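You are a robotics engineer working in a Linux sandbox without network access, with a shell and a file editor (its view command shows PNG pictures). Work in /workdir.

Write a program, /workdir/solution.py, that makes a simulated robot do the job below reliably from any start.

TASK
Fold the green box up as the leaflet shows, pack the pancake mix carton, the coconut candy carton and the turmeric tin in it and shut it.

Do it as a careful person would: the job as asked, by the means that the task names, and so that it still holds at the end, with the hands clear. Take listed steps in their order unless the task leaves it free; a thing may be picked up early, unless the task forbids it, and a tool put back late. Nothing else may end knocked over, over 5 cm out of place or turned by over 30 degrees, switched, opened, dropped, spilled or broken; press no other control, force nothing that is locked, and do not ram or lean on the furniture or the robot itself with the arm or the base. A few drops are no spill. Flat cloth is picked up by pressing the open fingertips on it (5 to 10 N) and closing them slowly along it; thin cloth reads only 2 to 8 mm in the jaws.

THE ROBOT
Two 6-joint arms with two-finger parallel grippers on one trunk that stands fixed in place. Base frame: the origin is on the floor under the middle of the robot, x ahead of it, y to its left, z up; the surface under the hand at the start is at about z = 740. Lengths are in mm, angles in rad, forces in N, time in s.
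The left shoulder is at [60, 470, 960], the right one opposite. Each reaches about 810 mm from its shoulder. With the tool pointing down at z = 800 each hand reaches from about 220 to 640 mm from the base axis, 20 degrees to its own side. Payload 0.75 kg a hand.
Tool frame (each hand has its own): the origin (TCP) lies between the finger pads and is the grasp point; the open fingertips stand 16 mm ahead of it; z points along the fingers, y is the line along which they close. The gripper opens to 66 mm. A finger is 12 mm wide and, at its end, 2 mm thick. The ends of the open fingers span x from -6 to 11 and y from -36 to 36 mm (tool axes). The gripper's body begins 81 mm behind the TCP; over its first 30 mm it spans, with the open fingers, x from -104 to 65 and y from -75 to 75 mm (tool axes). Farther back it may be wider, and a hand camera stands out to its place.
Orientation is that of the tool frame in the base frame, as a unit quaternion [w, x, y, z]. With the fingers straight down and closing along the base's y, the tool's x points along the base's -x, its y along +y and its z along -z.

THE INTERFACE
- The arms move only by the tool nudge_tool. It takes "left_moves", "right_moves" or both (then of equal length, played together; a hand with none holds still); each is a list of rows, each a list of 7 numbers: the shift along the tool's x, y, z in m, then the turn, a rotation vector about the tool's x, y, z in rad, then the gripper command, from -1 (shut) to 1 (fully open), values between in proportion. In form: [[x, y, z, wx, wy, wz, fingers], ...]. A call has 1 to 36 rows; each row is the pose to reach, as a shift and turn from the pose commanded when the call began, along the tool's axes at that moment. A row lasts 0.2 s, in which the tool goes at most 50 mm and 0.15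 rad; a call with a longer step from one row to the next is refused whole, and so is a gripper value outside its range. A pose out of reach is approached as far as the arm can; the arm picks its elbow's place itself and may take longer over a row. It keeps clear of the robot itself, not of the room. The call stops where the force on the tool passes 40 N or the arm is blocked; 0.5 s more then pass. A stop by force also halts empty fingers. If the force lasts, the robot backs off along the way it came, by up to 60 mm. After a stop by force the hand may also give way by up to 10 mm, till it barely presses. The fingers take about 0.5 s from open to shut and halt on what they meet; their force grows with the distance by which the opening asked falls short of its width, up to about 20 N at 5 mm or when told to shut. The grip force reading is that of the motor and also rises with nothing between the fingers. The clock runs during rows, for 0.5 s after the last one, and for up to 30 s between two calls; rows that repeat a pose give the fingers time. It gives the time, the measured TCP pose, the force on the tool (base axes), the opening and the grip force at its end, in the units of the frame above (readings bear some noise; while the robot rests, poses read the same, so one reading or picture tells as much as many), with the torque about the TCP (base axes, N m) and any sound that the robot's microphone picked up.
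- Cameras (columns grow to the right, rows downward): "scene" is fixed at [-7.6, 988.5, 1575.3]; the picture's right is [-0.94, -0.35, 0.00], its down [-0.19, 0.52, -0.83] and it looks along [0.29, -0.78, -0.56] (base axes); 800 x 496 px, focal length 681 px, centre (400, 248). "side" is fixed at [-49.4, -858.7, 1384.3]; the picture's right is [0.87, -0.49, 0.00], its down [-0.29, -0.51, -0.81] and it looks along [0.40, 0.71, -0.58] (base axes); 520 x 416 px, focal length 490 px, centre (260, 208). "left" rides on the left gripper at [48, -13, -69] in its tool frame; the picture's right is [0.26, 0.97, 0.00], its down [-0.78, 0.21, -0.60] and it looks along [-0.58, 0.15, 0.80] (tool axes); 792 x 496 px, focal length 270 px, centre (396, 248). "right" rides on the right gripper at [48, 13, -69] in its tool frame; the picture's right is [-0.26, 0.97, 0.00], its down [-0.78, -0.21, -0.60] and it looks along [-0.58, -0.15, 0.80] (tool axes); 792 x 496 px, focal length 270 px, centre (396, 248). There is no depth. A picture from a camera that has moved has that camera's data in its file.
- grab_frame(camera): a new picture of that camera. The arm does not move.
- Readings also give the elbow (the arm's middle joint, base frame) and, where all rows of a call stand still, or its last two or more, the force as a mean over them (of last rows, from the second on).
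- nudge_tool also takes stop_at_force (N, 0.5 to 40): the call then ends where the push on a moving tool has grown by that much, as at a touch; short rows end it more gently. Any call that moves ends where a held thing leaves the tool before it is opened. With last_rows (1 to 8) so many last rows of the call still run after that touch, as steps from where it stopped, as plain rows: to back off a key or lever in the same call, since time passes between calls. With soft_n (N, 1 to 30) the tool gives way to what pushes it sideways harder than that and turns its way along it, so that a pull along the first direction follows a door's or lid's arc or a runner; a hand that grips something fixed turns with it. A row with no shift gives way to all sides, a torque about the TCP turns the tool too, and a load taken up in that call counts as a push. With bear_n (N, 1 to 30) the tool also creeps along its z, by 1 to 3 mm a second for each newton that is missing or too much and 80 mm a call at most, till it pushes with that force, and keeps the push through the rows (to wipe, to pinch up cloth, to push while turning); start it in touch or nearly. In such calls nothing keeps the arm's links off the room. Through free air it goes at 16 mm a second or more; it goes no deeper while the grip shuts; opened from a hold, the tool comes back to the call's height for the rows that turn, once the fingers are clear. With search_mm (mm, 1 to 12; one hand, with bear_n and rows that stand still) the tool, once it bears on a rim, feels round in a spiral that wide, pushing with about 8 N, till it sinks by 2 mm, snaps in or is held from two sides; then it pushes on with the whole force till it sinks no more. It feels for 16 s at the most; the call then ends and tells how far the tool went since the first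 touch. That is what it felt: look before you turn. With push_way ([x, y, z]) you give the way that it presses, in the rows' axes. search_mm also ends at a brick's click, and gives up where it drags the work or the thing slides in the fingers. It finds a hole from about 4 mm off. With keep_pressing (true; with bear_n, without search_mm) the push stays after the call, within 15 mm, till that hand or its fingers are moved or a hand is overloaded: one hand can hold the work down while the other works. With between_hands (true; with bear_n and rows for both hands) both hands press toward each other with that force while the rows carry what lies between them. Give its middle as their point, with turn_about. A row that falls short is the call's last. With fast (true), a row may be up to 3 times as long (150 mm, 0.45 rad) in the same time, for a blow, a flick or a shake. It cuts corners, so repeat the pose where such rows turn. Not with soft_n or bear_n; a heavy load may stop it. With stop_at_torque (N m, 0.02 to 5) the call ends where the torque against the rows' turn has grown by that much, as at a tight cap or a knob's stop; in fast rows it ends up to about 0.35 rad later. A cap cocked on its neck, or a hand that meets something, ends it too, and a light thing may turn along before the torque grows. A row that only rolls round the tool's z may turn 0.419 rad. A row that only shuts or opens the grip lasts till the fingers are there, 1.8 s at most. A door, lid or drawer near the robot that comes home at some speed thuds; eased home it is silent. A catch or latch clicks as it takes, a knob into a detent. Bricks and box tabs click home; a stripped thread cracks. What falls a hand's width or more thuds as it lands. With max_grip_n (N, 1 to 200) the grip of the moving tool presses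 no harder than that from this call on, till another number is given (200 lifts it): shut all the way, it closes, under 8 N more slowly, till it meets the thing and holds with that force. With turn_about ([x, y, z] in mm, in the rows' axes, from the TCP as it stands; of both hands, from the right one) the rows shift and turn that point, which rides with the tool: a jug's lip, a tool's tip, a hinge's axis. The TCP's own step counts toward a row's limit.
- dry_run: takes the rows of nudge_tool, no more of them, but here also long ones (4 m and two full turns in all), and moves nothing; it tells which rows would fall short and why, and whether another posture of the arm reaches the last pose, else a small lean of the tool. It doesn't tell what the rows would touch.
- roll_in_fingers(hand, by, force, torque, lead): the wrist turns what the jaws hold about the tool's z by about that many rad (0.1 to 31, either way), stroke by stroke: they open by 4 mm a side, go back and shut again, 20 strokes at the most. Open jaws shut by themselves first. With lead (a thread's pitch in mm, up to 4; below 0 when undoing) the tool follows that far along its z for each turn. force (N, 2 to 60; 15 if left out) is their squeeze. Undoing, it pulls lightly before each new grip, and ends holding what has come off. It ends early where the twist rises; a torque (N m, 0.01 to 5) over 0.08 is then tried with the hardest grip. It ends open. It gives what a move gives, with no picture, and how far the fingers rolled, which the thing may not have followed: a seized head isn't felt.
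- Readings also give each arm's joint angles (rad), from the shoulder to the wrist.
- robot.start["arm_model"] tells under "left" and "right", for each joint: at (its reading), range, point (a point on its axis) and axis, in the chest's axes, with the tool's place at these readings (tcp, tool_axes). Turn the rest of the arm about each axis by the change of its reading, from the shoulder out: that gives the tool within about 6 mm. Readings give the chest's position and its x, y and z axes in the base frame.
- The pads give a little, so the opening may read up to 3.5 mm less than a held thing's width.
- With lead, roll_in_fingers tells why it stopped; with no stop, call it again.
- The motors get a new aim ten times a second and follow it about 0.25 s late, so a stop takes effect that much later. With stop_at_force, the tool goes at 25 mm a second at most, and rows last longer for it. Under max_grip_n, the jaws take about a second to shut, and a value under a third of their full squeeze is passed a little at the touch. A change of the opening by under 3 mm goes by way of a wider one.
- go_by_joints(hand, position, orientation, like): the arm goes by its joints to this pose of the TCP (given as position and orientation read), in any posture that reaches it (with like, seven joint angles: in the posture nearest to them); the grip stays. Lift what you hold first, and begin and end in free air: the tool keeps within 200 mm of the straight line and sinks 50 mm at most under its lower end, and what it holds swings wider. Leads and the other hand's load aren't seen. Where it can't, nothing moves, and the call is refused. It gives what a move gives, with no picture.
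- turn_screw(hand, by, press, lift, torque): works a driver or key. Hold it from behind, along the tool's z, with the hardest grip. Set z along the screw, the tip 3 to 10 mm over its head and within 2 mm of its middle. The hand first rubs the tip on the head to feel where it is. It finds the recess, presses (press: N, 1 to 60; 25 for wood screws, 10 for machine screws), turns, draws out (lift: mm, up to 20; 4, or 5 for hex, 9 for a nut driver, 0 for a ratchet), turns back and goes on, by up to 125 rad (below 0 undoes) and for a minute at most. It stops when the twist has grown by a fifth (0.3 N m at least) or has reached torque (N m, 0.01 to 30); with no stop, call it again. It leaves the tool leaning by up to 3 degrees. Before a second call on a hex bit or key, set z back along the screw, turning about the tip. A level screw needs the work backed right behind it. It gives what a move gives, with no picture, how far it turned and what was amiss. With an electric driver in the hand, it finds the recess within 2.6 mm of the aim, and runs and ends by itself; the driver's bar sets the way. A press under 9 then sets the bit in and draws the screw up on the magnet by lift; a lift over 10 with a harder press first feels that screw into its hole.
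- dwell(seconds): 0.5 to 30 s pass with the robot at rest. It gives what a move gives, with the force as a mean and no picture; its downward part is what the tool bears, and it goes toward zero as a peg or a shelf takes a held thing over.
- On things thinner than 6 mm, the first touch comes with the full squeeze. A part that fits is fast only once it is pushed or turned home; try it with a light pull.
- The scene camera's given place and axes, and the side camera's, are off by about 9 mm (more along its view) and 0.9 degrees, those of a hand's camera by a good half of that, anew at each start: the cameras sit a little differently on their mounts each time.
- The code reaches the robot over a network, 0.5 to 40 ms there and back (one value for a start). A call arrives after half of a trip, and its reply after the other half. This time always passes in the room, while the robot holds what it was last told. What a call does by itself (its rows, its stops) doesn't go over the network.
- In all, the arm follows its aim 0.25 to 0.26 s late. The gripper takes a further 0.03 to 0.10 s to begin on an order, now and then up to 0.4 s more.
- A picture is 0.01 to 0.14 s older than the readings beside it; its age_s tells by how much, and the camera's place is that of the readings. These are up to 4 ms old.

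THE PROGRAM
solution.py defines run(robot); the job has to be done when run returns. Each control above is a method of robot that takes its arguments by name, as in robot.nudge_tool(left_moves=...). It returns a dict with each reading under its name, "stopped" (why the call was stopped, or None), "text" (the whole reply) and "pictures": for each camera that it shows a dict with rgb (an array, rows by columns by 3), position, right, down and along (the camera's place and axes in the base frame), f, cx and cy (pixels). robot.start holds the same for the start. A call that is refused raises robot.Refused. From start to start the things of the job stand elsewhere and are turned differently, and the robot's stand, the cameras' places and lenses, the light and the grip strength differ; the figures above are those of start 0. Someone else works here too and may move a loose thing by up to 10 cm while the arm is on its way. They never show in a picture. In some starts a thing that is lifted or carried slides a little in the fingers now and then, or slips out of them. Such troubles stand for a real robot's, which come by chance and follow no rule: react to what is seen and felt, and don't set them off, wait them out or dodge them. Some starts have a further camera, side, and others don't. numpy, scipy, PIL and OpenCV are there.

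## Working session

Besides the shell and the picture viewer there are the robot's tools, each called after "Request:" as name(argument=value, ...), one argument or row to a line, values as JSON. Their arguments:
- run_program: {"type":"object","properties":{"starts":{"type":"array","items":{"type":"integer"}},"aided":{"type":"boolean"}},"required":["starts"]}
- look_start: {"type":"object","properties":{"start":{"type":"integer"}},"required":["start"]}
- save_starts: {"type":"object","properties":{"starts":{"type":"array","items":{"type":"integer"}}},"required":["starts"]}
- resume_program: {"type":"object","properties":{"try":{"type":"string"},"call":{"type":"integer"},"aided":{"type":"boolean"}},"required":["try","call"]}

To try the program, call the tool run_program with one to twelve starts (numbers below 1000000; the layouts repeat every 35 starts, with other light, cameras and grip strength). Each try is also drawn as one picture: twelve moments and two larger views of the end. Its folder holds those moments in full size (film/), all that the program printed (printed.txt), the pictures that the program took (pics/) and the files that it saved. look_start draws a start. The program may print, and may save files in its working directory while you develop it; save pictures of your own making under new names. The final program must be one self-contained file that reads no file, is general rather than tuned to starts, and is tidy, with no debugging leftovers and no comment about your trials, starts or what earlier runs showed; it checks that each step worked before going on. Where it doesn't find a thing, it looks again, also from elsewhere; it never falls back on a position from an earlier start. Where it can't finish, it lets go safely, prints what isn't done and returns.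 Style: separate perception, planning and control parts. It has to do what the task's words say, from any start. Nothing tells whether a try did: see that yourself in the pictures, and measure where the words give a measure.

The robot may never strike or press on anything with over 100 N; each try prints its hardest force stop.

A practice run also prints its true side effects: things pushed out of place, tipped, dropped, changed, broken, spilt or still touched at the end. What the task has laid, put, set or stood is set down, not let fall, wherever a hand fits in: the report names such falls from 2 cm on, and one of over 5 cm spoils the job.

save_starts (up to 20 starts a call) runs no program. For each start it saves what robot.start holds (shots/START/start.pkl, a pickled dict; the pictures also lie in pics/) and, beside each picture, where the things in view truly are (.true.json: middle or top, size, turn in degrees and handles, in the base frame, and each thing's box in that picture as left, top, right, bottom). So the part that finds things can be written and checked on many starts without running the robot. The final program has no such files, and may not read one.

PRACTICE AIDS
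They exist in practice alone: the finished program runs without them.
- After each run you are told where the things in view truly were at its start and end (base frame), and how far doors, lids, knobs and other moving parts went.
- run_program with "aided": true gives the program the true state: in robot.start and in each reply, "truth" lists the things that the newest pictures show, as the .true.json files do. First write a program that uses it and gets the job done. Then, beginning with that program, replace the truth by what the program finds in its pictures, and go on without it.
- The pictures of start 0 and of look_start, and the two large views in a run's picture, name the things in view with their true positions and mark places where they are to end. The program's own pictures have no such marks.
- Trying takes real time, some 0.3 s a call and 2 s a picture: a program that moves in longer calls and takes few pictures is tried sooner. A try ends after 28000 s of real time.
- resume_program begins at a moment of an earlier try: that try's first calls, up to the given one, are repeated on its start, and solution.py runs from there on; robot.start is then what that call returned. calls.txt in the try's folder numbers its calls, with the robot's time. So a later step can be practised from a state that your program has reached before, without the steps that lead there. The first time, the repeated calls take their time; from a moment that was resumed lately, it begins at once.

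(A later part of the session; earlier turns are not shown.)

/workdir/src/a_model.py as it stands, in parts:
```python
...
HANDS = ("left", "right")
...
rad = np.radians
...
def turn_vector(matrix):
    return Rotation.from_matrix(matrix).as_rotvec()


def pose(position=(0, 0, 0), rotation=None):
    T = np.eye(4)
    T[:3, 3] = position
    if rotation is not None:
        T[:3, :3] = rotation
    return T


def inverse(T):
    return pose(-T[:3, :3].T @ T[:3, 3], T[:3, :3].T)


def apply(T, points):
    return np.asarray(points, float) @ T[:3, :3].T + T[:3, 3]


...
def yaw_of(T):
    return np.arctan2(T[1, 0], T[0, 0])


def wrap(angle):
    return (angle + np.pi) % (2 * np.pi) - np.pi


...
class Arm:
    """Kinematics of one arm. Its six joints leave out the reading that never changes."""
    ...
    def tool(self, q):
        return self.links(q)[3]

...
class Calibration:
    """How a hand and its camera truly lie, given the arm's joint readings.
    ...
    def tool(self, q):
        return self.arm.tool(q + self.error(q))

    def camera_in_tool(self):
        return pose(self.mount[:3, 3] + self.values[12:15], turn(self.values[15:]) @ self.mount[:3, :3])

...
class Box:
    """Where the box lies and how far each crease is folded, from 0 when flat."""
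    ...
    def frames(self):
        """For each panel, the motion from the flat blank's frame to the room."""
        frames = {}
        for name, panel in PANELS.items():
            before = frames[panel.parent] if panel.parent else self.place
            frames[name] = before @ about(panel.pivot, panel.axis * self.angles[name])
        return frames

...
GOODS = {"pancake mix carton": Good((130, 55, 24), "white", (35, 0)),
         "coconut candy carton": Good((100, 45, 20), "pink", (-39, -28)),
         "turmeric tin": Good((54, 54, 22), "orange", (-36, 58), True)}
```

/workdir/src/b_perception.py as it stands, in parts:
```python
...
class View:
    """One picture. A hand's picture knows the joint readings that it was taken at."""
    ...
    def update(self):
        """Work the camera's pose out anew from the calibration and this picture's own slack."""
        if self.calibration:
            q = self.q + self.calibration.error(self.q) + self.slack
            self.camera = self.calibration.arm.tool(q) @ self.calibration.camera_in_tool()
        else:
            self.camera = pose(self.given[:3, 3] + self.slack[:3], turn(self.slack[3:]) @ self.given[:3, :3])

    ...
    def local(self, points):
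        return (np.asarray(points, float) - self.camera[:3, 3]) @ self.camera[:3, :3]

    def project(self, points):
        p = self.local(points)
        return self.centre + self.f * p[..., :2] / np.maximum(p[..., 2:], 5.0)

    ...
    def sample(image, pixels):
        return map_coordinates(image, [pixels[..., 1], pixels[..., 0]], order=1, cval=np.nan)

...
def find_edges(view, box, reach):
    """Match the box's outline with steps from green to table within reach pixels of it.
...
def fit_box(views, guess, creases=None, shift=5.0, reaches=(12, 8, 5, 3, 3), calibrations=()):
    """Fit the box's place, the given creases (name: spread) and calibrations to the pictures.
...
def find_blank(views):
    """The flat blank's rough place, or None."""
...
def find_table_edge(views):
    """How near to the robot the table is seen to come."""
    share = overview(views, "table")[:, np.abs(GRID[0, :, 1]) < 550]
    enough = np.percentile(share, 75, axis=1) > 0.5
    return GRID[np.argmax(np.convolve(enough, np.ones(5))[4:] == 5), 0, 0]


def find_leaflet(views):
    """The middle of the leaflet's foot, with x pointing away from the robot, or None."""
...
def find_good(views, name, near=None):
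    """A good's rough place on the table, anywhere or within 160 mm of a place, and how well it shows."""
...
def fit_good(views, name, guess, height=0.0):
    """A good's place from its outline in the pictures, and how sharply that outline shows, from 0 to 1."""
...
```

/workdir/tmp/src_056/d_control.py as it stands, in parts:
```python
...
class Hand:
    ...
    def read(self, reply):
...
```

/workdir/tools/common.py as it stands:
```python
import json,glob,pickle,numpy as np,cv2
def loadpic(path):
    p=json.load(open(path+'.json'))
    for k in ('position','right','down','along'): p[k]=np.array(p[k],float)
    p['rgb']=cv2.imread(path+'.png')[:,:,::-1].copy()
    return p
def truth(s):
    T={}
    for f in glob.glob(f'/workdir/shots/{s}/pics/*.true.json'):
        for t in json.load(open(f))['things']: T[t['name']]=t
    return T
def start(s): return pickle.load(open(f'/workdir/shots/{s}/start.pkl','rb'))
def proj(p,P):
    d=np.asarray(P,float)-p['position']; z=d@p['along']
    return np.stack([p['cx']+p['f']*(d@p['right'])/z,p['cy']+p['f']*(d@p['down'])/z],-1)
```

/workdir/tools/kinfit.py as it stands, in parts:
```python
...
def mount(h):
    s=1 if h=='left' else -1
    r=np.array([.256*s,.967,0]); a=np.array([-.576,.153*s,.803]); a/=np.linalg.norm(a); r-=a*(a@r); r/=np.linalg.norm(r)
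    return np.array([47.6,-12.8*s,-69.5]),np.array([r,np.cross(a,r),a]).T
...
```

```bash
cd /workdir
cat >> tools/common.py <<'E'
def load_views(path,G):
    "G = globals of the solution code"
    d=pickle.load(open(path,'rb')); s0=start(0)
    cal={h:G['Calibration'](G['Arm'](h,s0)) for h in ('left','right')}
    V=[]
    for v in d['views']:
        g=v['given']
        p=dict(rgb=cv2.imdecode(v['rgb'],1),f=v['f'],cx=v['c'][0],cy=v['c'][1],position=g[:3,3],right=g[:3,0],down=g[:3,1],along=g[:3,2])
        if v['hand']: cal[v['hand']].values=v['values']
        V.append(G['View'](p,cal[v['hand']],v['q']) if v['hand'] else G['View'](p))
        if 'slack' in v and not v['hand']: V[-1].slack=v['slack']; V[-1].update()
    return V,cal,d['extra']
def sheet(images,cols,scale=0.5):
    h,w=int(496*scale),int(800*scale)
    out=np.zeros((h*((len(images)+cols-1)//cols),w*cols,3),np.uint8)
    for i,im in enumerate(images):
        im=cv2.resize(im,None,fx=scale,fy=scale,interpolation=cv2.INTER_AREA)[:h,:w]
        out[i//cols*h:i//cols*h+im.shape[0],i%cols*w:i%cols*w+im.shape[1]]=im
    return out[:,:,::-1]
def overlay(view,box,G,colour=(255,0,0)):
    im=view.rgb.copy()
    for n,T in box.frames().items():
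        P=G['apply'](T,G['PANELS'][n].edge_points+G['Z']*G['CARD']/2)
        for u,v in view.project(P[view.local(P)[:,2]>20]): 
            if abs(u)<2000 and abs(v)<2000: cv2.circle(im,(int(round(u*8)),int(round(v*8))),6,colour,-1,shift=3)
    return im
E
cat > tools/t10.py <<'E'
import sys,time; sys.path.insert(0,'/workdir/tools')
from common import *
exec(''.join(open(f).read() for f in sorted(glob.glob('/workdir/src/[a-c]_*.py'))))
np.set_printoptions(suppress=True,linewidth=200)
for s in sys.argv[1:]:
    V,cal,T=load_views(glob.glob(f'/workdir/runs/059_start{s}/survey.pkl')[0],globals()); T=truth(int(s))|T
    g=T['green box']; t0=time.time()
    err=lambda b:np.round([*(b[:2,3]-g['centre'][:2]),np.degrees(wrap(yaw_of(b)-rad(g['yaw'])))],1)
    high=V[:-16]; b=find_blank(high); print(s,len(high),'rough',err(b))
    box=Box(b); C=list(cal.values())
    H=[v for v in high if v.calibration]
    box,n,d=fit_box(H,box,shift=25,reaches=(40,30,20,12,8,5),calibrations=C); print(' high',err(box.place),n)
    box,n,d=fit_box(H+V[-16:],box,shift=25,reaches=(30,20,12,8,5,3,3),calibrations=C); print(' all',err(box.place),n,np.round(list(d.values()),2),round(time.time()-t0,1))
    print('  n per view',[len(find_edges(v,box,2)[0]) for v in V if v.calibration])
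    for h in HANDS: v=cal[h].values; print('  ',h,np.round(np.degrees(v[:12]),2),np.round(v[12:15],1),np.round(np.degrees(v[15:]),2))
    print('  slack rms',np.round(np.std([v.slack for v in V if v.calibration],axis=0)*1000,1))
    F=[v for v in V if not v.calibration]
    _,n,_=fit_box(F,box,shift=0.01,reaches=(20,12,8,5,3)); print('  fixed',n)
    L=find_leaflet(high); print('  edge',find_table_edge(high),'leaf',None if L is None else np.round([*L[:2,3],np.degrees(yaw_of(L))]),T.get('leaflet',{}).get('centre'))
    for name in GOODS:
        c,p=find_good(V,name); e=lambda p:np.round([*(p[:2,3]-T[name]['centre'][:2]),np.degrees(wrap(2*(yaw_of(p)-rad(T[name]['yaw'])))/2)],1)
        near=[v for v in V if v.calibration and np.all(np.abs(v.project(p[:3,3])-(396,200))<(330,170))]
        p2,sh=fit_good(near,name,p) if near else (p,0)
        print('  ',name,round(c,2),e(p),len(near),e(p2),round(sh,2))
    cv2.imwrite(f'/workdir/tmp/sv{s}.png',sheet([overlay(v,box,globals()) for v in V[2:]],5,0.4))
    print(round(time.time()-t0,1))
E
python3 tools/t10.py 5 9 30 25 2
```

```text
5 9 rough [-16.    6.    1.5]
 high [-15.4   2.3   0.6] 410
 all [-10.4   0.3   0.9] 2494 [1.13 0.88 0.  ] 1.7
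  n per view [156, 80, 36, 32, 40, 86, 159, 220, 178, 117, 97, 194, 84, 157, 173, 118, 182, 113, 90, 153, 235, 142]
   left [ 0.18  0.25 -0.35 -0.52  3.97  1.75  0.   -0.02 -0.03 -0.03  0.08 -0.  ] [-5.5  0.   8.4] [-0.1   0.03 -0.11]
   right [-0.37 -0.2   0.28  1.21  1.78  0.84  0.   -0.02  0.1   0.24  0.11 -0.  ] [-3.7 -1.2  3.3] [-0.3  -0.22  0.06]
  slack rms [0.6 0.6 0.8 1.2 1.2 0.9]
  fixed 804
  edge 192.0 leaf [544. -16.  -3.] [651.0, -28.0, 873.0]
   pancake mix carton 2.1 [-9. -1.  4.] 7 [-7.3  2.   0.1] 0.42
   coconut candy carton 2.23 [-13.    1.   -2.5] 5 [-11.9   1.1   0.3] 0.56
   turmeric tin 2.2 [-11.   2.  49.] 11 [-11.6   2.6  50. ] 0.54
7.1
9 9 rough [-8.   9.   1.5]
 high [14.9  5.   1.1] 456
 all [6.1 1.4 0.4] 2225 [1.22 1.16 0.  ] 1.5
  n per view [180, 108, 36, 0, 95, 116, 96, 145, 108, 92, 91, 155, 81, 156, 156, 53, 167, 96, 97, 133, 155, 134]
   left [-0.64  0.13 -0.25  1.38 -0.51  1.97  0.   -0.01 -0.09 -0.02  0.16 -0.  ] [ 5.4 -3.3  2.7] [-0.18 -0.61 -0.12]
   right [-1.56 -0.25 -0.08  4.89 -0.84  0.53  0.   -0.02 -0.07 -0.11  0.34 -0.  ] [ 9.7  2.8 -5.8] [-0.12 -0.56  0.04]
  slack rms [1.  0.6 0.8 1.6 0.9 1.9]
  fixed 528
  edge 208.0 leaf [560.  32.  -3.] [650.0, 23.0, 873.0]
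   pancake mix carton 1.79 [ 4. -1. -2.] 9 [ 7.4 -0.9 -0.7] 0.46
   coconut candy carton 2.18 [5.  0.  4.5] 11 [5.4 1.3 0.4] 0.63
   turmeric tin 2.08 [ 6. -1. 30.] 5 [ 4.4  1.5 43.1] 0.47
7.0
30 9 rough [-3.  11.  -0.5]
 high [ 0.1 -4.7 -0.5] 715
 all [ 4.  -5.1 -0.9] 2908 [1.42 1.09 0.  ] 1.7
  n per view [182, 130, 152, 65, 160, 92, 122, 305, 91, 140, 101, 210, 69, 221, 182, 85, 147, 179, 180, 205, 186, 194]
   left [-1.09 -0.33 -0.33  4.86 -0.92 -2.1   0.    0.06  0.01  0.04 -0.6  -0.  ] [-1.2 -0.5 -1.9] [-0.13 -0.5   0.16]
   right [-0.   -0.06  0.22 -1.44 -0.    0.35  0.    0.01  0.03  0.07 -0.08  0.  ] [ 6.2  4.6 -0.6] [ 0.18 -0.63 -0.  ]
  slack rms [1.1 0.8 1.  1.5 1.5 1.9]
  fixed 758
  edge 232.0 leaf [676. 180.   0.] [768.0, 190.0, 873.0]
   pancake mix carton 2.01 [-3.  -5.  -2.5] 9 [-1.1 -2.7 -0.2] 0.45
   coconut candy carton 2.09 [ 6.  -4.   2.5] 7 [ 8.2 -2.9 -1.1] 0.64
   turmeric tin 1.58 [ 4. -3. -2.] 6 [ 6.2 -3.2 -3.3] 0.58
7.0
25 9 rough [-5.  11.  -1.5]
 high [ 2.9 -1.1 -1.8] 589
 all [-3.5 -1.1 -1.2] 2749 [1.11 0.98 0.  ] 1.6
  n per view [179, 141, 50, 89, 87, 133, 163, 190, 185, 121, 144, 184, 75, 187, 207, 91, 199, 132, 132, 113, 189, 131]
   left [ 1.    0.01 -0.09 -2.24 -0.56 -1.13  0.    0.05 -0.02  0.23  0.17  0.  ] [ 8.9 -5.7 -8. ] [-0.1  -0.61  0.11]
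   right [-0.27  0.14  0.47 -1.42  2.15 -0.23  0.   -0.05 -0.01  0.49  0.43 -0.  ] [6.9 2.6 9. ] [ 0.2  -0.35 -0.03]
  slack rms [0.9 0.8 0.9 2.1 1.2 2.1]
  fixed 728
  edge 180.0 leaf [608. -44.   9.] [705.0, -20.0, 873.0]
   pancake mix carton 2.05 [-7. -8. -7.] 7 [ -5.4 -13.5  -0.9] 0.25
   coconut candy carton 2.01 [ 0.  -2.   3.5] 11 [ 2.1 -1.3 -0.6] 0.55
   turmeric tin 1.86 [ -2.   1. -35.] 8 [  1.4  -0.3 -16.6] 0.3
7.2
2 9 rough [ -4. -21.   0.]
 high [ 0.6 -4.5 -1. ] 605
 all [-0.1  0.3 -0.3] 2738 [1.08 1.06 0.  ] 1.7
  n per view [161, 142, 116, 66, 104, 47, 107, 220, 103, 142, 106, 199, 110, 174, 203, 70, 144, 154, 113, 161, 182, 151]
   left [-0.86 -0.46  0.19  1.94  0.54  0.66  0.    0.03 -0.    0.4   0.12 -0.  ] [ 4.3 -0.6 -6.9] [-0.09  0.73 -0.06]
   right [-1.1  -0.82  0.95  3.36  0.02 -1.67  0.    0.02 -0.11 -0.49  0.16  0.  ] [-4.4 -0.1 -3.4] [-0.38  0.33 -0.13]
  slack rms [0.5 0.4 0.7 1.6 1.  2.2]
  fixed 598
  edge 280.0 leaf [712. 112.   3.] None
   pancake mix carton 2.09 [ 0.  -3.  -4.5] 8 [ 0.1 -0.7 -0.1] 0.44
   coconut candy carton 2.01 [-3.  1.  1.] 8 [0.1 0.4 0.6] 0.52
   turmeric tin 1.72 [-4. -2. 38.] 12 [-1.6  0.8 43.3] 0.38
7.0
```

```bash
cd /workdir; python3 - <<'E'
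import sys; sys.path.insert(0,'/workdir/tools')
from common import *
exec(''.join(open(f).read() for f in sorted(glob.glob('/workdir/src/[a-c]_*.py'))))
np.set_printoptions(suppress=True,linewidth=200)
for s in (0,2,5,9,12,25,30,31,33):
    st=start(s); out=f"{s} chest {st['chest position']} {np.round(np.array(st['chest axes'])[0],4)} pt {st['arm_model']['left']['point'][1]}"
    for h in HANDS:
        p=st['pictures'][h]; w,x,y,z=st[h+'_orientation']
        T=pose(st[h+'_position'],Rotation.from_quat([x,y,z,w]).as_matrix())
        C=inverse(T)@pose(p['position'],np.array([p[k] for k in('right','down','along')]).T)
        a=Arm(h,st); q=np.array(st[h+'_joint angles'])[Arm.JOINTS]
        out+=f" | {np.round(C[:3,3],1)} {np.round(np.degrees(turn_vector(C[:3,:3]@Calibration(a).mount[:3,:3].T)),2)} f{p['f']:.1f} {p['rgb'].shape[:2]} fk {np.round(a.tool(q)[:3,3]-T[:3,3],1)}"
    print(out)
E
```

```text
0 chest [-0.2, -0.1, 959.7] [1. 0. 0.] pt [60.0, 470.0, 0.0] | [ 48.4 -12.4 -69.6] [-0.05  0.02  0.05] f269.5 (496, 792) fk [-0.4 -0.2  0.2] | [ 47.9  12.1 -69.4] [ 0.03  0.02 -0.01] f269.5 (496, 792) fk [ 0.5 -0.1  0.1]
2 chest [-0.2, 0.1, 960.1] [1. 0. 0.] pt [60.0, 470.0, 0.0] | [ 48.4 -12.7 -69.5] [-0.08  0.19  0.01] f269.5 (496, 792) fk [-0.2 -0.2 -0.4] | [ 47.6  12.1 -69.2] [-0.05  0.13 -0.09] f269.5 (496, 792) fk [-0.1  0.1  0.3]
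5 chest [-0.2, -0.0, 960.0] [1. 0. 0.] pt [60.0, 470.0, 0.0] | [ 47.5 -13.1 -69.8] [0.07 0.19 0.18] f269.5 (496, 792) fk [-0.2  0.1  0.3] | [ 46.9  13.2 -69.3] [0.03 0.13 0.11] f269.5 (496, 792) fk [ 0.3 -0.1  0.6]
9 chest [-0.0, 0.0, 960.1] [1. 0. 0.] pt [60.0, 470.0, 0.0] | [ 47.5 -13.  -69.8] [-0.02  0.12  0.02] f269.5 (496, 792) fk [-0.5 -0.1 -0. ] | [ 47.1  13.1 -69.4] [-0.02  0.16 -0.03] f269.5 (496, 792) fk [-0.3 -0.  -0.4]
12 chest [-0.0, -0.0, 960.0] [1.     0.0004 0.    ] pt [60.0, 470.0, 0.0] | [ 46.9 -12.2 -69.7] [0.12 0.   0.02] f269.5 (496, 792) fk [-0.  -0.3 -0.1] | [ 48.2  13.5 -69.4] [-0.04  0.03 -0.09] f269.5 (496, 792) fk [-0.2 -0.1  0.4]
25 chest [-0.1, 0.0, 959.9] [1.     0.0004 0.    ] pt [60.0, 470.0, 0.0] | [ 46.2 -12.1 -67.1] [0.1  0.05 0.1 ] f269.5 (496, 792) fk [-0.3 -0.6 -0.2] | [ 48.   12.2 -69.4] [0.04 0.12 0.04] f269.5 (496, 792) fk [-0.3  0.1  0.5]
30 chest [0.2, -0.0, 960.0] [1. 0. 0.] pt [60.0, 470.0, 0.0] | [ 48.2 -12.5 -69.5] [0.03 0.07 0.01] f269.5 (496, 792) fk [-0.5 -0.1 -0.3] | [ 47.9  12.  -69.4] [-0.06  0.02 -0.01] f269.5 (496, 792) fk [-0.1 -0.2 -0. ]
31 chest [0.2, 0.2, 959.9] [1. 0. 0.] pt [60.0, 470.0, 0.0] | [ 47.3 -12.8 -69.6] [-0.04  0.12  0.08] f269.5 (496, 792) fk [-0.   0.3 -0.6] | [ 47.2  13.  -69.6] [-0.05  0.14 -0.06] f269.5 (496, 792) fk [-0.5  0.  -0.4]
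33 chest [-0.1, 0.1, 960.0] [1. 0. 0.] pt [60.0, 470.0, 0.0] | [ 47.5 -12.  -69.5] [-0.08  0.11  0.03] f269.5 (496, 792) fk [-0.2  0.2 -0.7] | [ 48.3  13.1 -69.1] [-0.01  0.05 -0.01] f269.5 (496, 792) fk [0.2 0.2 0.3]
```

View /workdir/tmp/sv5.png

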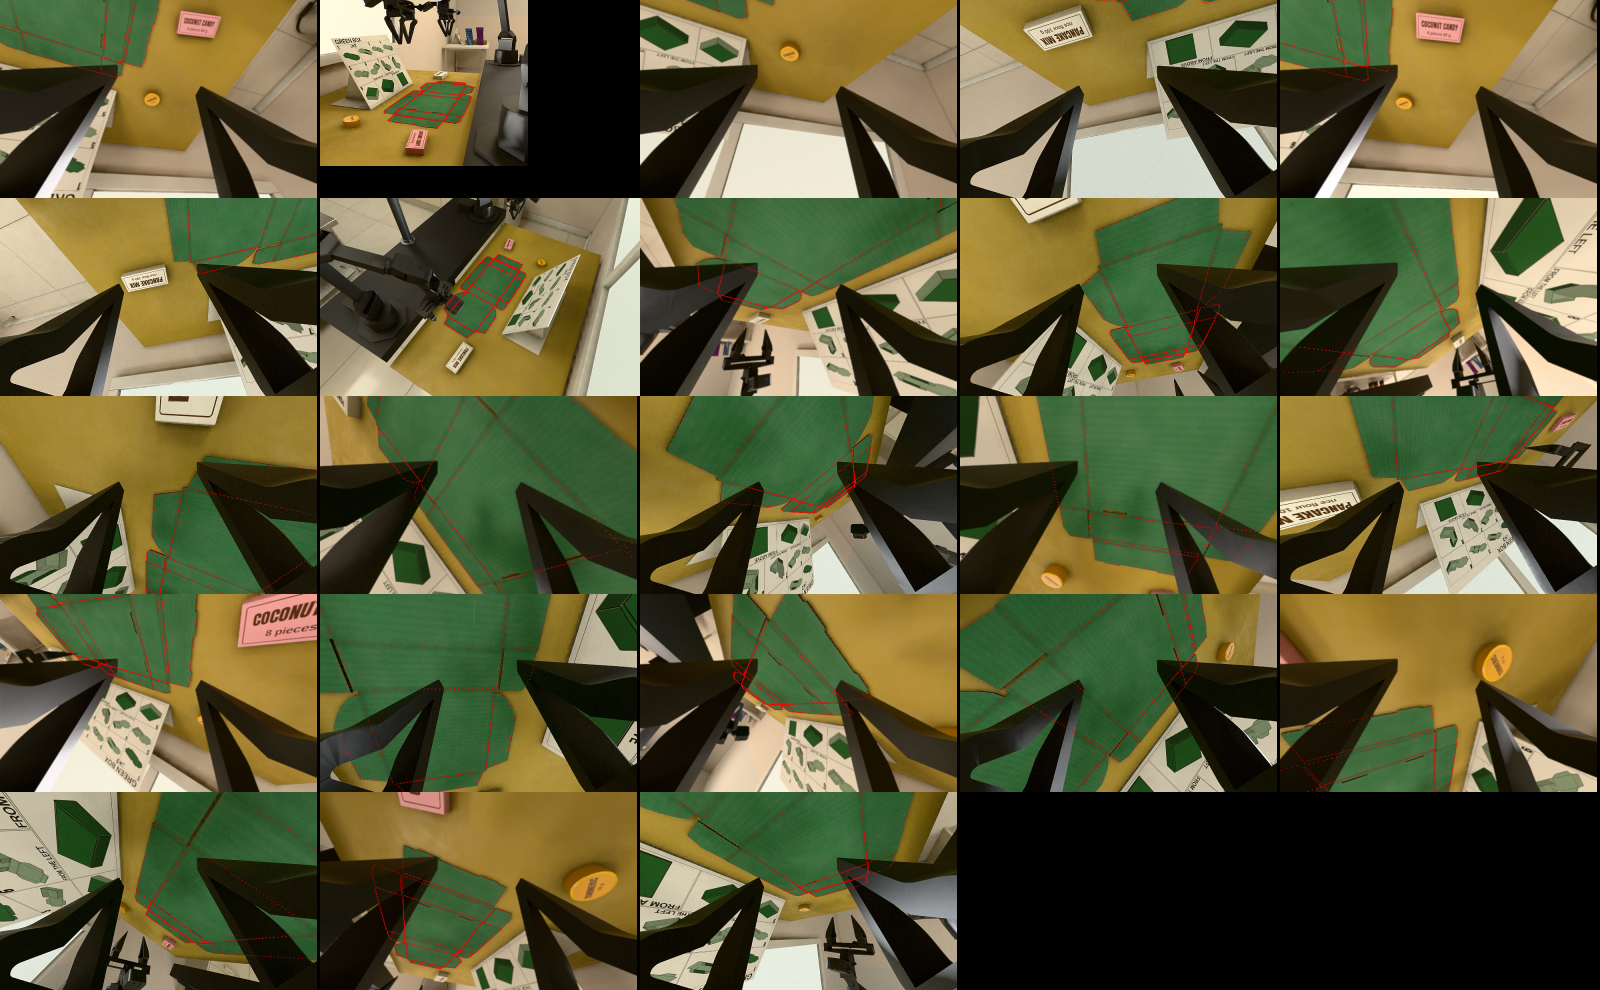

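```bash
cd /workdir; cat > tools/t11.py <<'E'
import sys,time; sys.path.insert(0,'/workdir/tools')
from common import *
exec(''.join(open(f).read() for f in sorted(glob.glob('/workdir/src/[a-c]_*.py'))))
np.set_printoptions(suppress=True,linewidth=200)
ims=[]
for s in (5,9,25,30,2):
    V,cal,T=load_views(f'/workdir/runs/059_start{s}/survey.pkl',globals())
    high=V[:-16]; box=Box(find_blank(high)); C=list(cal.values())
    H=[v for v in high if v.calibration]
    box,n,d=fit_box(H,box,shift=25,reaches=(40,30,20,12,8,5),calibrations=C)
    box,n,d=fit_box(H+V[-16:],box,shift=25,reaches=(30,20,12,8,5,3,3),calibrations=C)
    for h in HANDS:
        vs=[v for v in V if v.calibration is cal[h]]
        im=np.percentile([v.rgb for v in vs],80,axis=0).astype(np.uint8)
        im=(255*(im/255.)**.6).astype(np.uint8)
        im=cv2.resize(im[120:300,230:570],None,fx=2,fy=2,interpolation=cv2.INTER_CUBIC)
        for M,col in ((cal[h].mount,(0,0,255)),(cal[h].camera_in_tool(),(255,0,0))):
            for sg in (1,-1):
                P=apply(inverse(M),[(x,sg*y,16) for x in (1,10.5) for y in (33,35)])
                px=(vs[0].centre+vs[0].f*P[:,:2]/P[:,2:]-(230,120)+.5)*2-.5
                for u,v in px: cv2.circle(im,(int(u),int(v)),2,col,-1)
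        ims.append(im)
cv2.imwrite('/workdir/tmp/a.png',np.vstack([np.hstack(ims[i:i+2]) for i in (0,2,4)])[:,:,::-1])
E
python3 tools/t11.py
```

```text
(no output)
```

View /workdir/tmp/a.png

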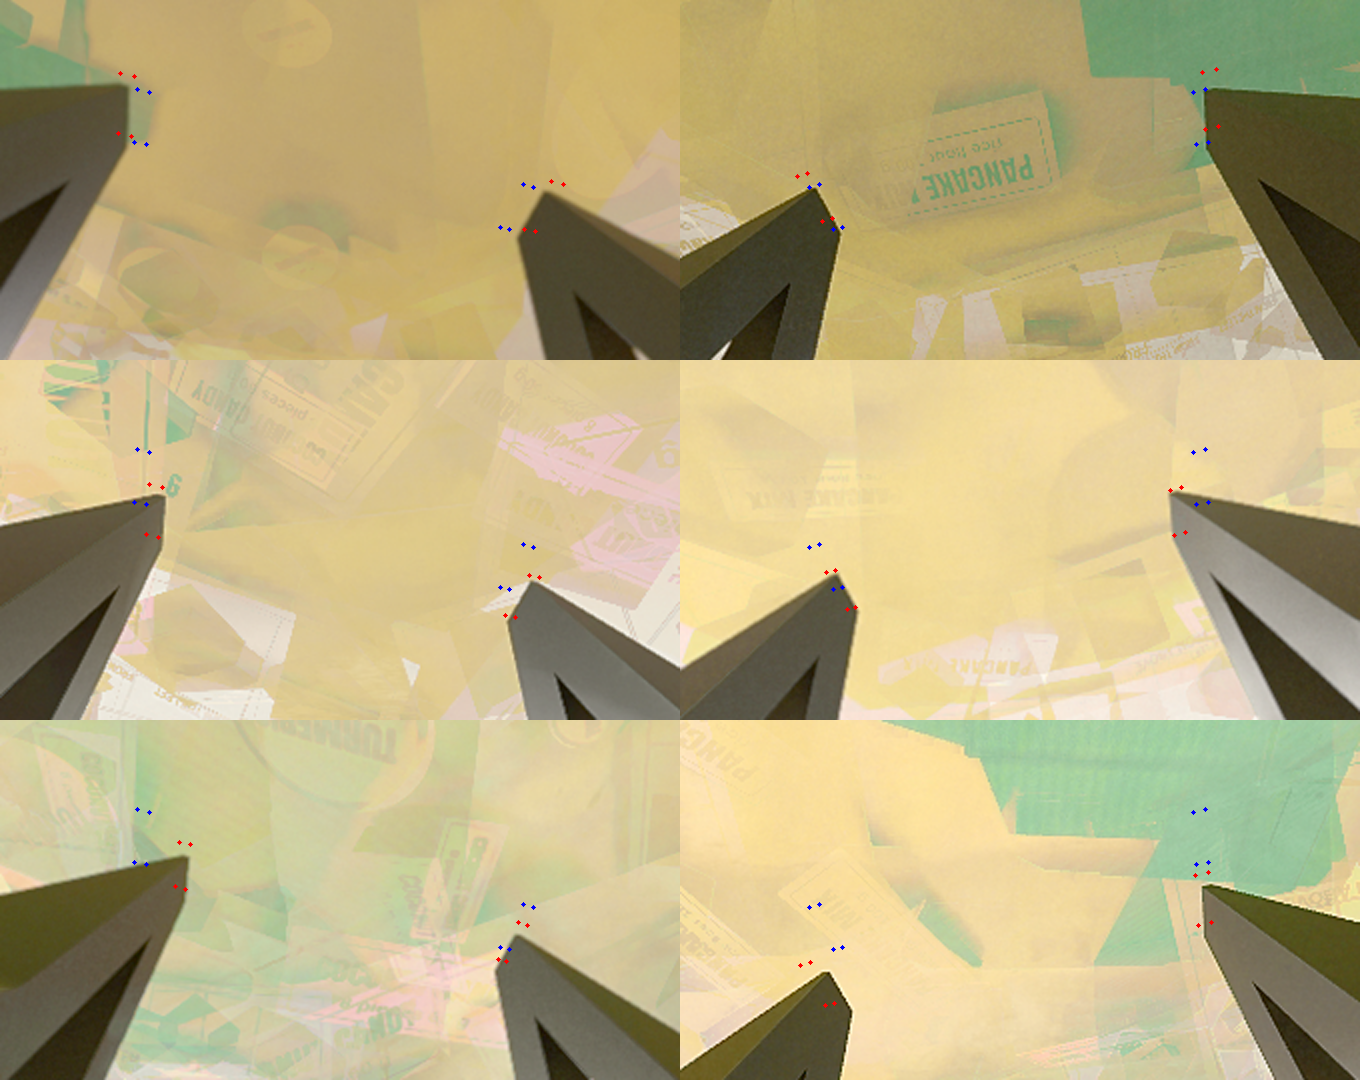

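```bash
cd /workdir; cat > tools/t12.py <<'E'
import sys,time; sys.path.insert(0,'/workdir/tools')
from common import *
exec(''.join(open(f).read() for f in sorted(glob.glob('/workdir/src/[a-c]_*.py'))))
np.set_printoptions(suppress=True,linewidth=200)
D=[]
for s in (5,9,25,30,2):
    V,cal,T=load_views(f'/workdir/runs/059_start{s}/survey.pkl',globals())
    high=V[:-16]; box=Box(find_blank(high)); C=list(cal.values())
    H=[v for v in high if v.calibration]
    box,n,d=fit_box(H,box,shift=25,reaches=(40,30,20,12,8,5),calibrations=C)
    box,n,d=fit_box(H+V[-16:],box,shift=25,reaches=(30,20,12,8,5,3,3),calibrations=C)
    for h in HANDS:
        vs=[v for v in V if v.calibration is cal[h]]
        D.append((np.log(np.percentile([v.bright for v in vs],85,axis=0)),cal[h].camera_in_tool(),cal[h].mount,vs[0].f,vs[0].centre))
pickle.dump(D,open('/workdir/tmp/fingers.pkl','wb'))
E
python3 tools/t12.py
cat > tools/t13.py <<'E'
import sys,time; sys.path.insert(0,'/workdir/tools')
from common import *
exec(''.join(open(f).read() for f in sorted(glob.glob('/workdir/src/[a-c]_*.py'))))
np.set_printoptions(suppress=True,linewidth=200)
D=pickle.load(open('/workdir/tmp/fingers.pkl','rb'))
def contrast(im,M,f,c,P,shift,k):
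    tot=0
    for sg in (1,-1):
        p=apply(inverse(M),P*(1,sg,1)-shift); px=c+f*p[:,:2]/p[:,2:]
        d=np.diff(px,axis=0); n=d[:,::-1]*(1,-1)/np.linalg.norm(d,axis=1,keepdims=True)*sg
        L=px[:-1]+np.linspace(.1,.9,9)[:,None,None]*d
        tot+=np.nanmean([View.sample(im,L+j*n)-View.sample(im,L-j*n) for j in (k/2,k)])
    return tot/2
mk=lambda m:np.array([(m[0],33+m[4],0),(m[1],33,16),(m[2],33,16),(m[3],33+m[5],0)])
m=np.array([-6,1,10.5,13,0,0.]); S=np.zeros((10,3))
for it in range(4):
    for i,(im,M,_,f,c) in enumerate(D):
        for k in (6,3,1.5)[min(it,1):]:
            r=minimize(lambda s:-abs(contrast(im,M,f,c,mk(m),s,k)),S[i],method='Nelder-Mead',options=dict(initial_simplex=S[i]+np.vstack([np.zeros(3),np.eye(3)*k/2]),xatol=.05,fatol=1e-4)); S[i]=r.x
    r=minimize(lambda m:-sum(abs(contrast(im,M,f,c,mk(m),S[i],1.5)) for i,(im,M,_,f,c) in enumerate(D)),m,method='Powell'); m=r.x
    print(np.round(m,2),r.fun/10)
print(np.round(S,1),S.mean(0),S.std(0))
print([round(contrast(im,M,f,c,mk(m),S[i],1.5),2) for i,(im,M,_,f,c) in enumerate(D)])
print('total shift',np.round([M[:3,3]+S[i]-M0[:3,3] for i,(im,M,M0,f,c) in enumerate(D)],1))
ims=[]
for i,(im,M,_,f,c) in enumerate(D[:4]):
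    g=cv2.cvtColor(np.exp(im).clip(0,255).astype(np.uint8),cv2.COLOR_GRAY2BGR); g=cv2.resize(g[120:320,200:600],None,fx=2,fy=2,interpolation=cv2.INTER_CUBIC)
    for sg in (1,-1):
        p=apply(inverse(M),mk(m)*(1,sg,1)-S[i]); px=(c+f*p[:,:2]/p[:,2:]-(200,120)+.5)*2-.5
        cv2.polylines(g,[np.round(px).astype(np.int32)],False,(0,0,255),1)
    ims.append(g)
cv2.imwrite('/workdir/tmp/a.png',np.vstack([np.hstack(ims[:2]),np.hstack(ims[2:])]))
E
python3 tools/t13.py
```

```text
[-6.   -0.47  9.64 14.09  1.42  4.16] -0.7778629
[-5.57 -0.61  9.67 12.47  1.2   8.61] -0.88199824
[-5.68 -0.56  9.69 12.26  1.24  9.13] -0.89128494
[-5.69 -0.56  9.69 12.26  1.24  9.14] -0.89188546
[[ 0.2  0.7  0.6]
 [ 1.5  0.1  0.1]
 [-0.2 -0.7  0.4]
 [-0.5  0.2 -0.2]
 [ 0.9 -0.   0.9]
 [ 2.1 -1.2 -1.8]
 [ 2.1 -0.1  0.9]
 [ 2.  -0.4 -1.2]
 [ 1.   0.4 -0.5]
 [ 0.8  0.4 -0. ]] [ 0.99256606 -0.06849018 -0.09110528] [0.91656951 0.55377186 0.83590879]
[np.float32(0.76), np.float32(1.08), np.float32(0.87), np.float32(0.81), np.float32(0.81), np.float32(1.11), np.float32(0.73), np.float32(1.0), np.float32(1.0), np.float32(0.75)]
total shift [[-5.2  0.7  9. ]
 [-2.2 -1.1  3.5]
 [ 5.1 -4.   3. ]
 [ 9.2  3.  -6. ]
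 [ 9.8 -5.7 -7.1]
 [ 9.   1.3  7.1]
 [ 0.9 -0.6 -1. ]
 [ 8.2  4.2 -1.8]
 [ 5.3 -0.2 -7.4]
 [-3.6  0.3 -3.4]]
```

View /workdir/tmp/a.png

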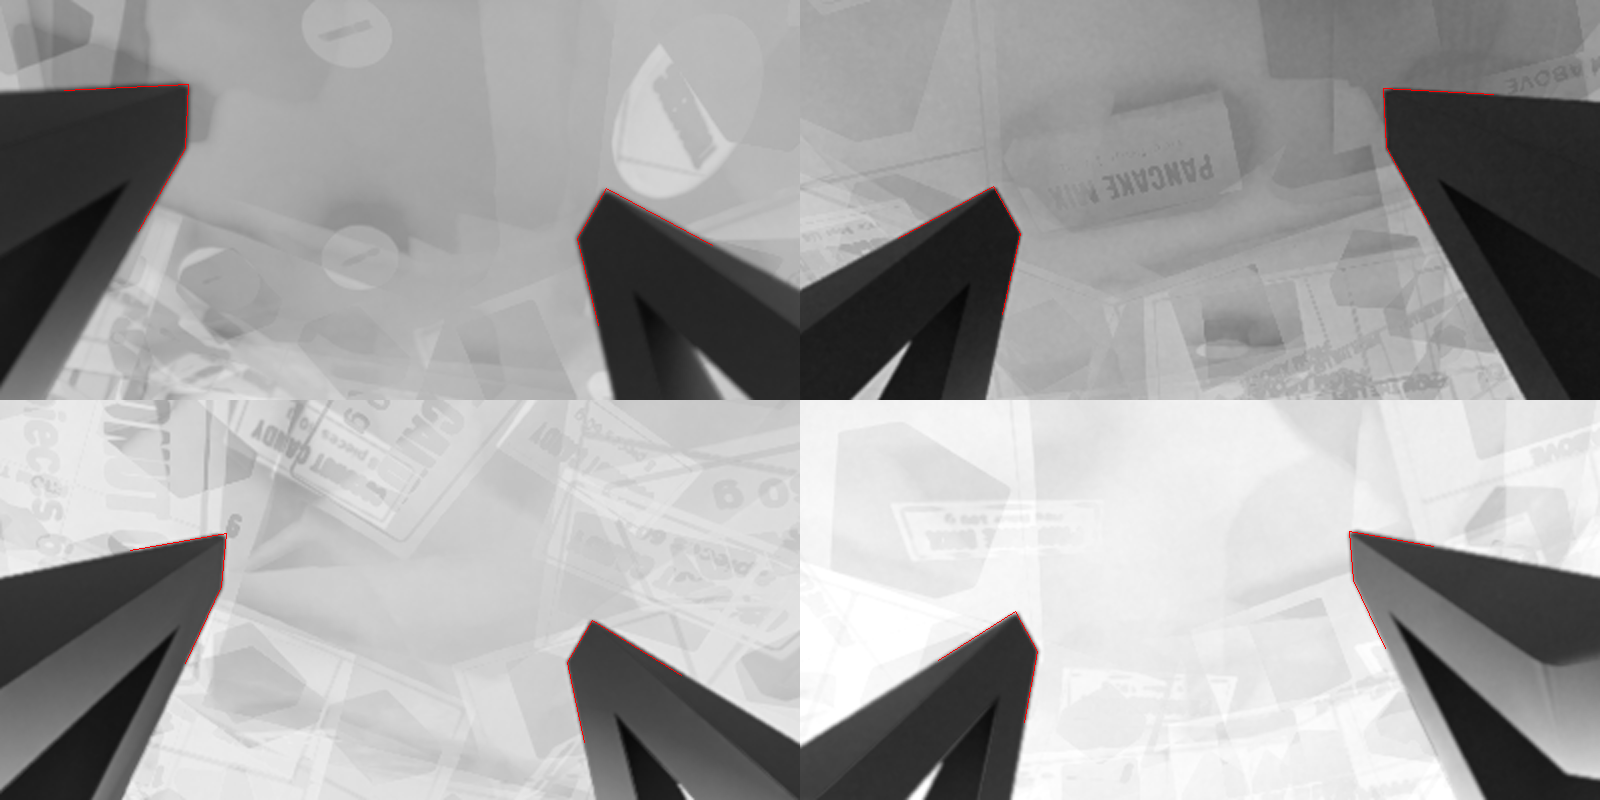

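```bash
cd /workdir
cut -c1-330 runs/058_start12/printed.txt | head -30; grep -n "5\.75\|4\.75\|10\.5" src/*.py | cut -c1-140
```

```text
resumed at 78.40_382.5_-40.2.pkl off 0.40
STATE [407.  72.] -174 {}
  plan the far side 7.2
== far side left 40 -20 -1 pin [-75.  -0.   1.]
press {'right': (array([ 2. ,  3.4, 21.5]), np.float64(19.5))}
t-11 g6.0 d4 e0: [0.9 r58.3 u-0.1 w66 F-5,7][0.7 r53.1 u0.4 w35 F7,2][0.4 r40.2 u6.3 w26 F3,-1][0.4 r26.4 u12.4 w0 F1,-2]
stopped: stopped in row 5 (right hand): the force on the tool passed its limit at 40 N (the readings are from after the stop); the commanded pose is now the measured one [array([-3.3,  1.3, -0.6]), array([-2. , -5.2,  4. ])]
FAIL stopped in row 5 (right hand): the force on the tool passed its limit at 40 N (the readings are from after the stop); the commanded pose is now the measured one
  plan the near side 3.4
== near side right 0 -10 -1 pin [-75.   0.   1.]
press {'left': (array([-1.6,  5.2, 23.6]), np.float64(18.2))}
t-11 g6.0 d4 e0: [1.2 r55.2 u0.4 w66 F3,11][1.5 r49.3 u0.3 w32 F12,14][3.6 r49.7 u0.2 w24 F6,-3][8.1 r49.4 u0.5 w19 F7,-5][9.1 r49.5 u0.7 w15 F5,-3][10.2 r49.8 u0.6 w15 F6,-5]
stopped: stopped in row 4 (left hand): the force on the tool passed its limit at 40 N (the readings are from after the stop); the commanded pose is now the measured one [array([-1.2,  1.4,  4.2]), array([-2.1, -2.6, -0.4])]
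FAIL stopped in row 4 (left hand): the force on the tool passed its limit at 40 N (the readings are from after the stop); the commanded pose is now the measured one
src/c_planning.py:41:        self.corner = 5.75 - 4.75 * np.sign(np.round(self.rotation[2, 0], 2))
src/c_planning.py:216:    corners = np.array([(x, y, 16.0) for x in (1.0, 5.75, 10.5) for y in (-width / 2 - 1, 0, width / 2 + 1)])
src/c_planning.py:310:        ways.append(Way(frame @ pose(grasp - askew @ (5.75, 0, 16), askew), width))
src/c_planning.py:374:    return pose(Z * (4 + 5 * abs(np.sin(rad(lean)))) - R @ (5.75, 0, 16), R)
src/c_planning.py:398:    return Way(box.place @ pose((0, -93.2 + 2.5 * across, WALL + CARD - depth) - R @ (5.75, 0, 16), R), width)
src/e_job.py:319:        tips = {h: [np.round(apply(inverse(S.frame) @ self.hands[h].pose, (5.75, s * self.hands[h].width / 2, 16))[[0, 2]])
```

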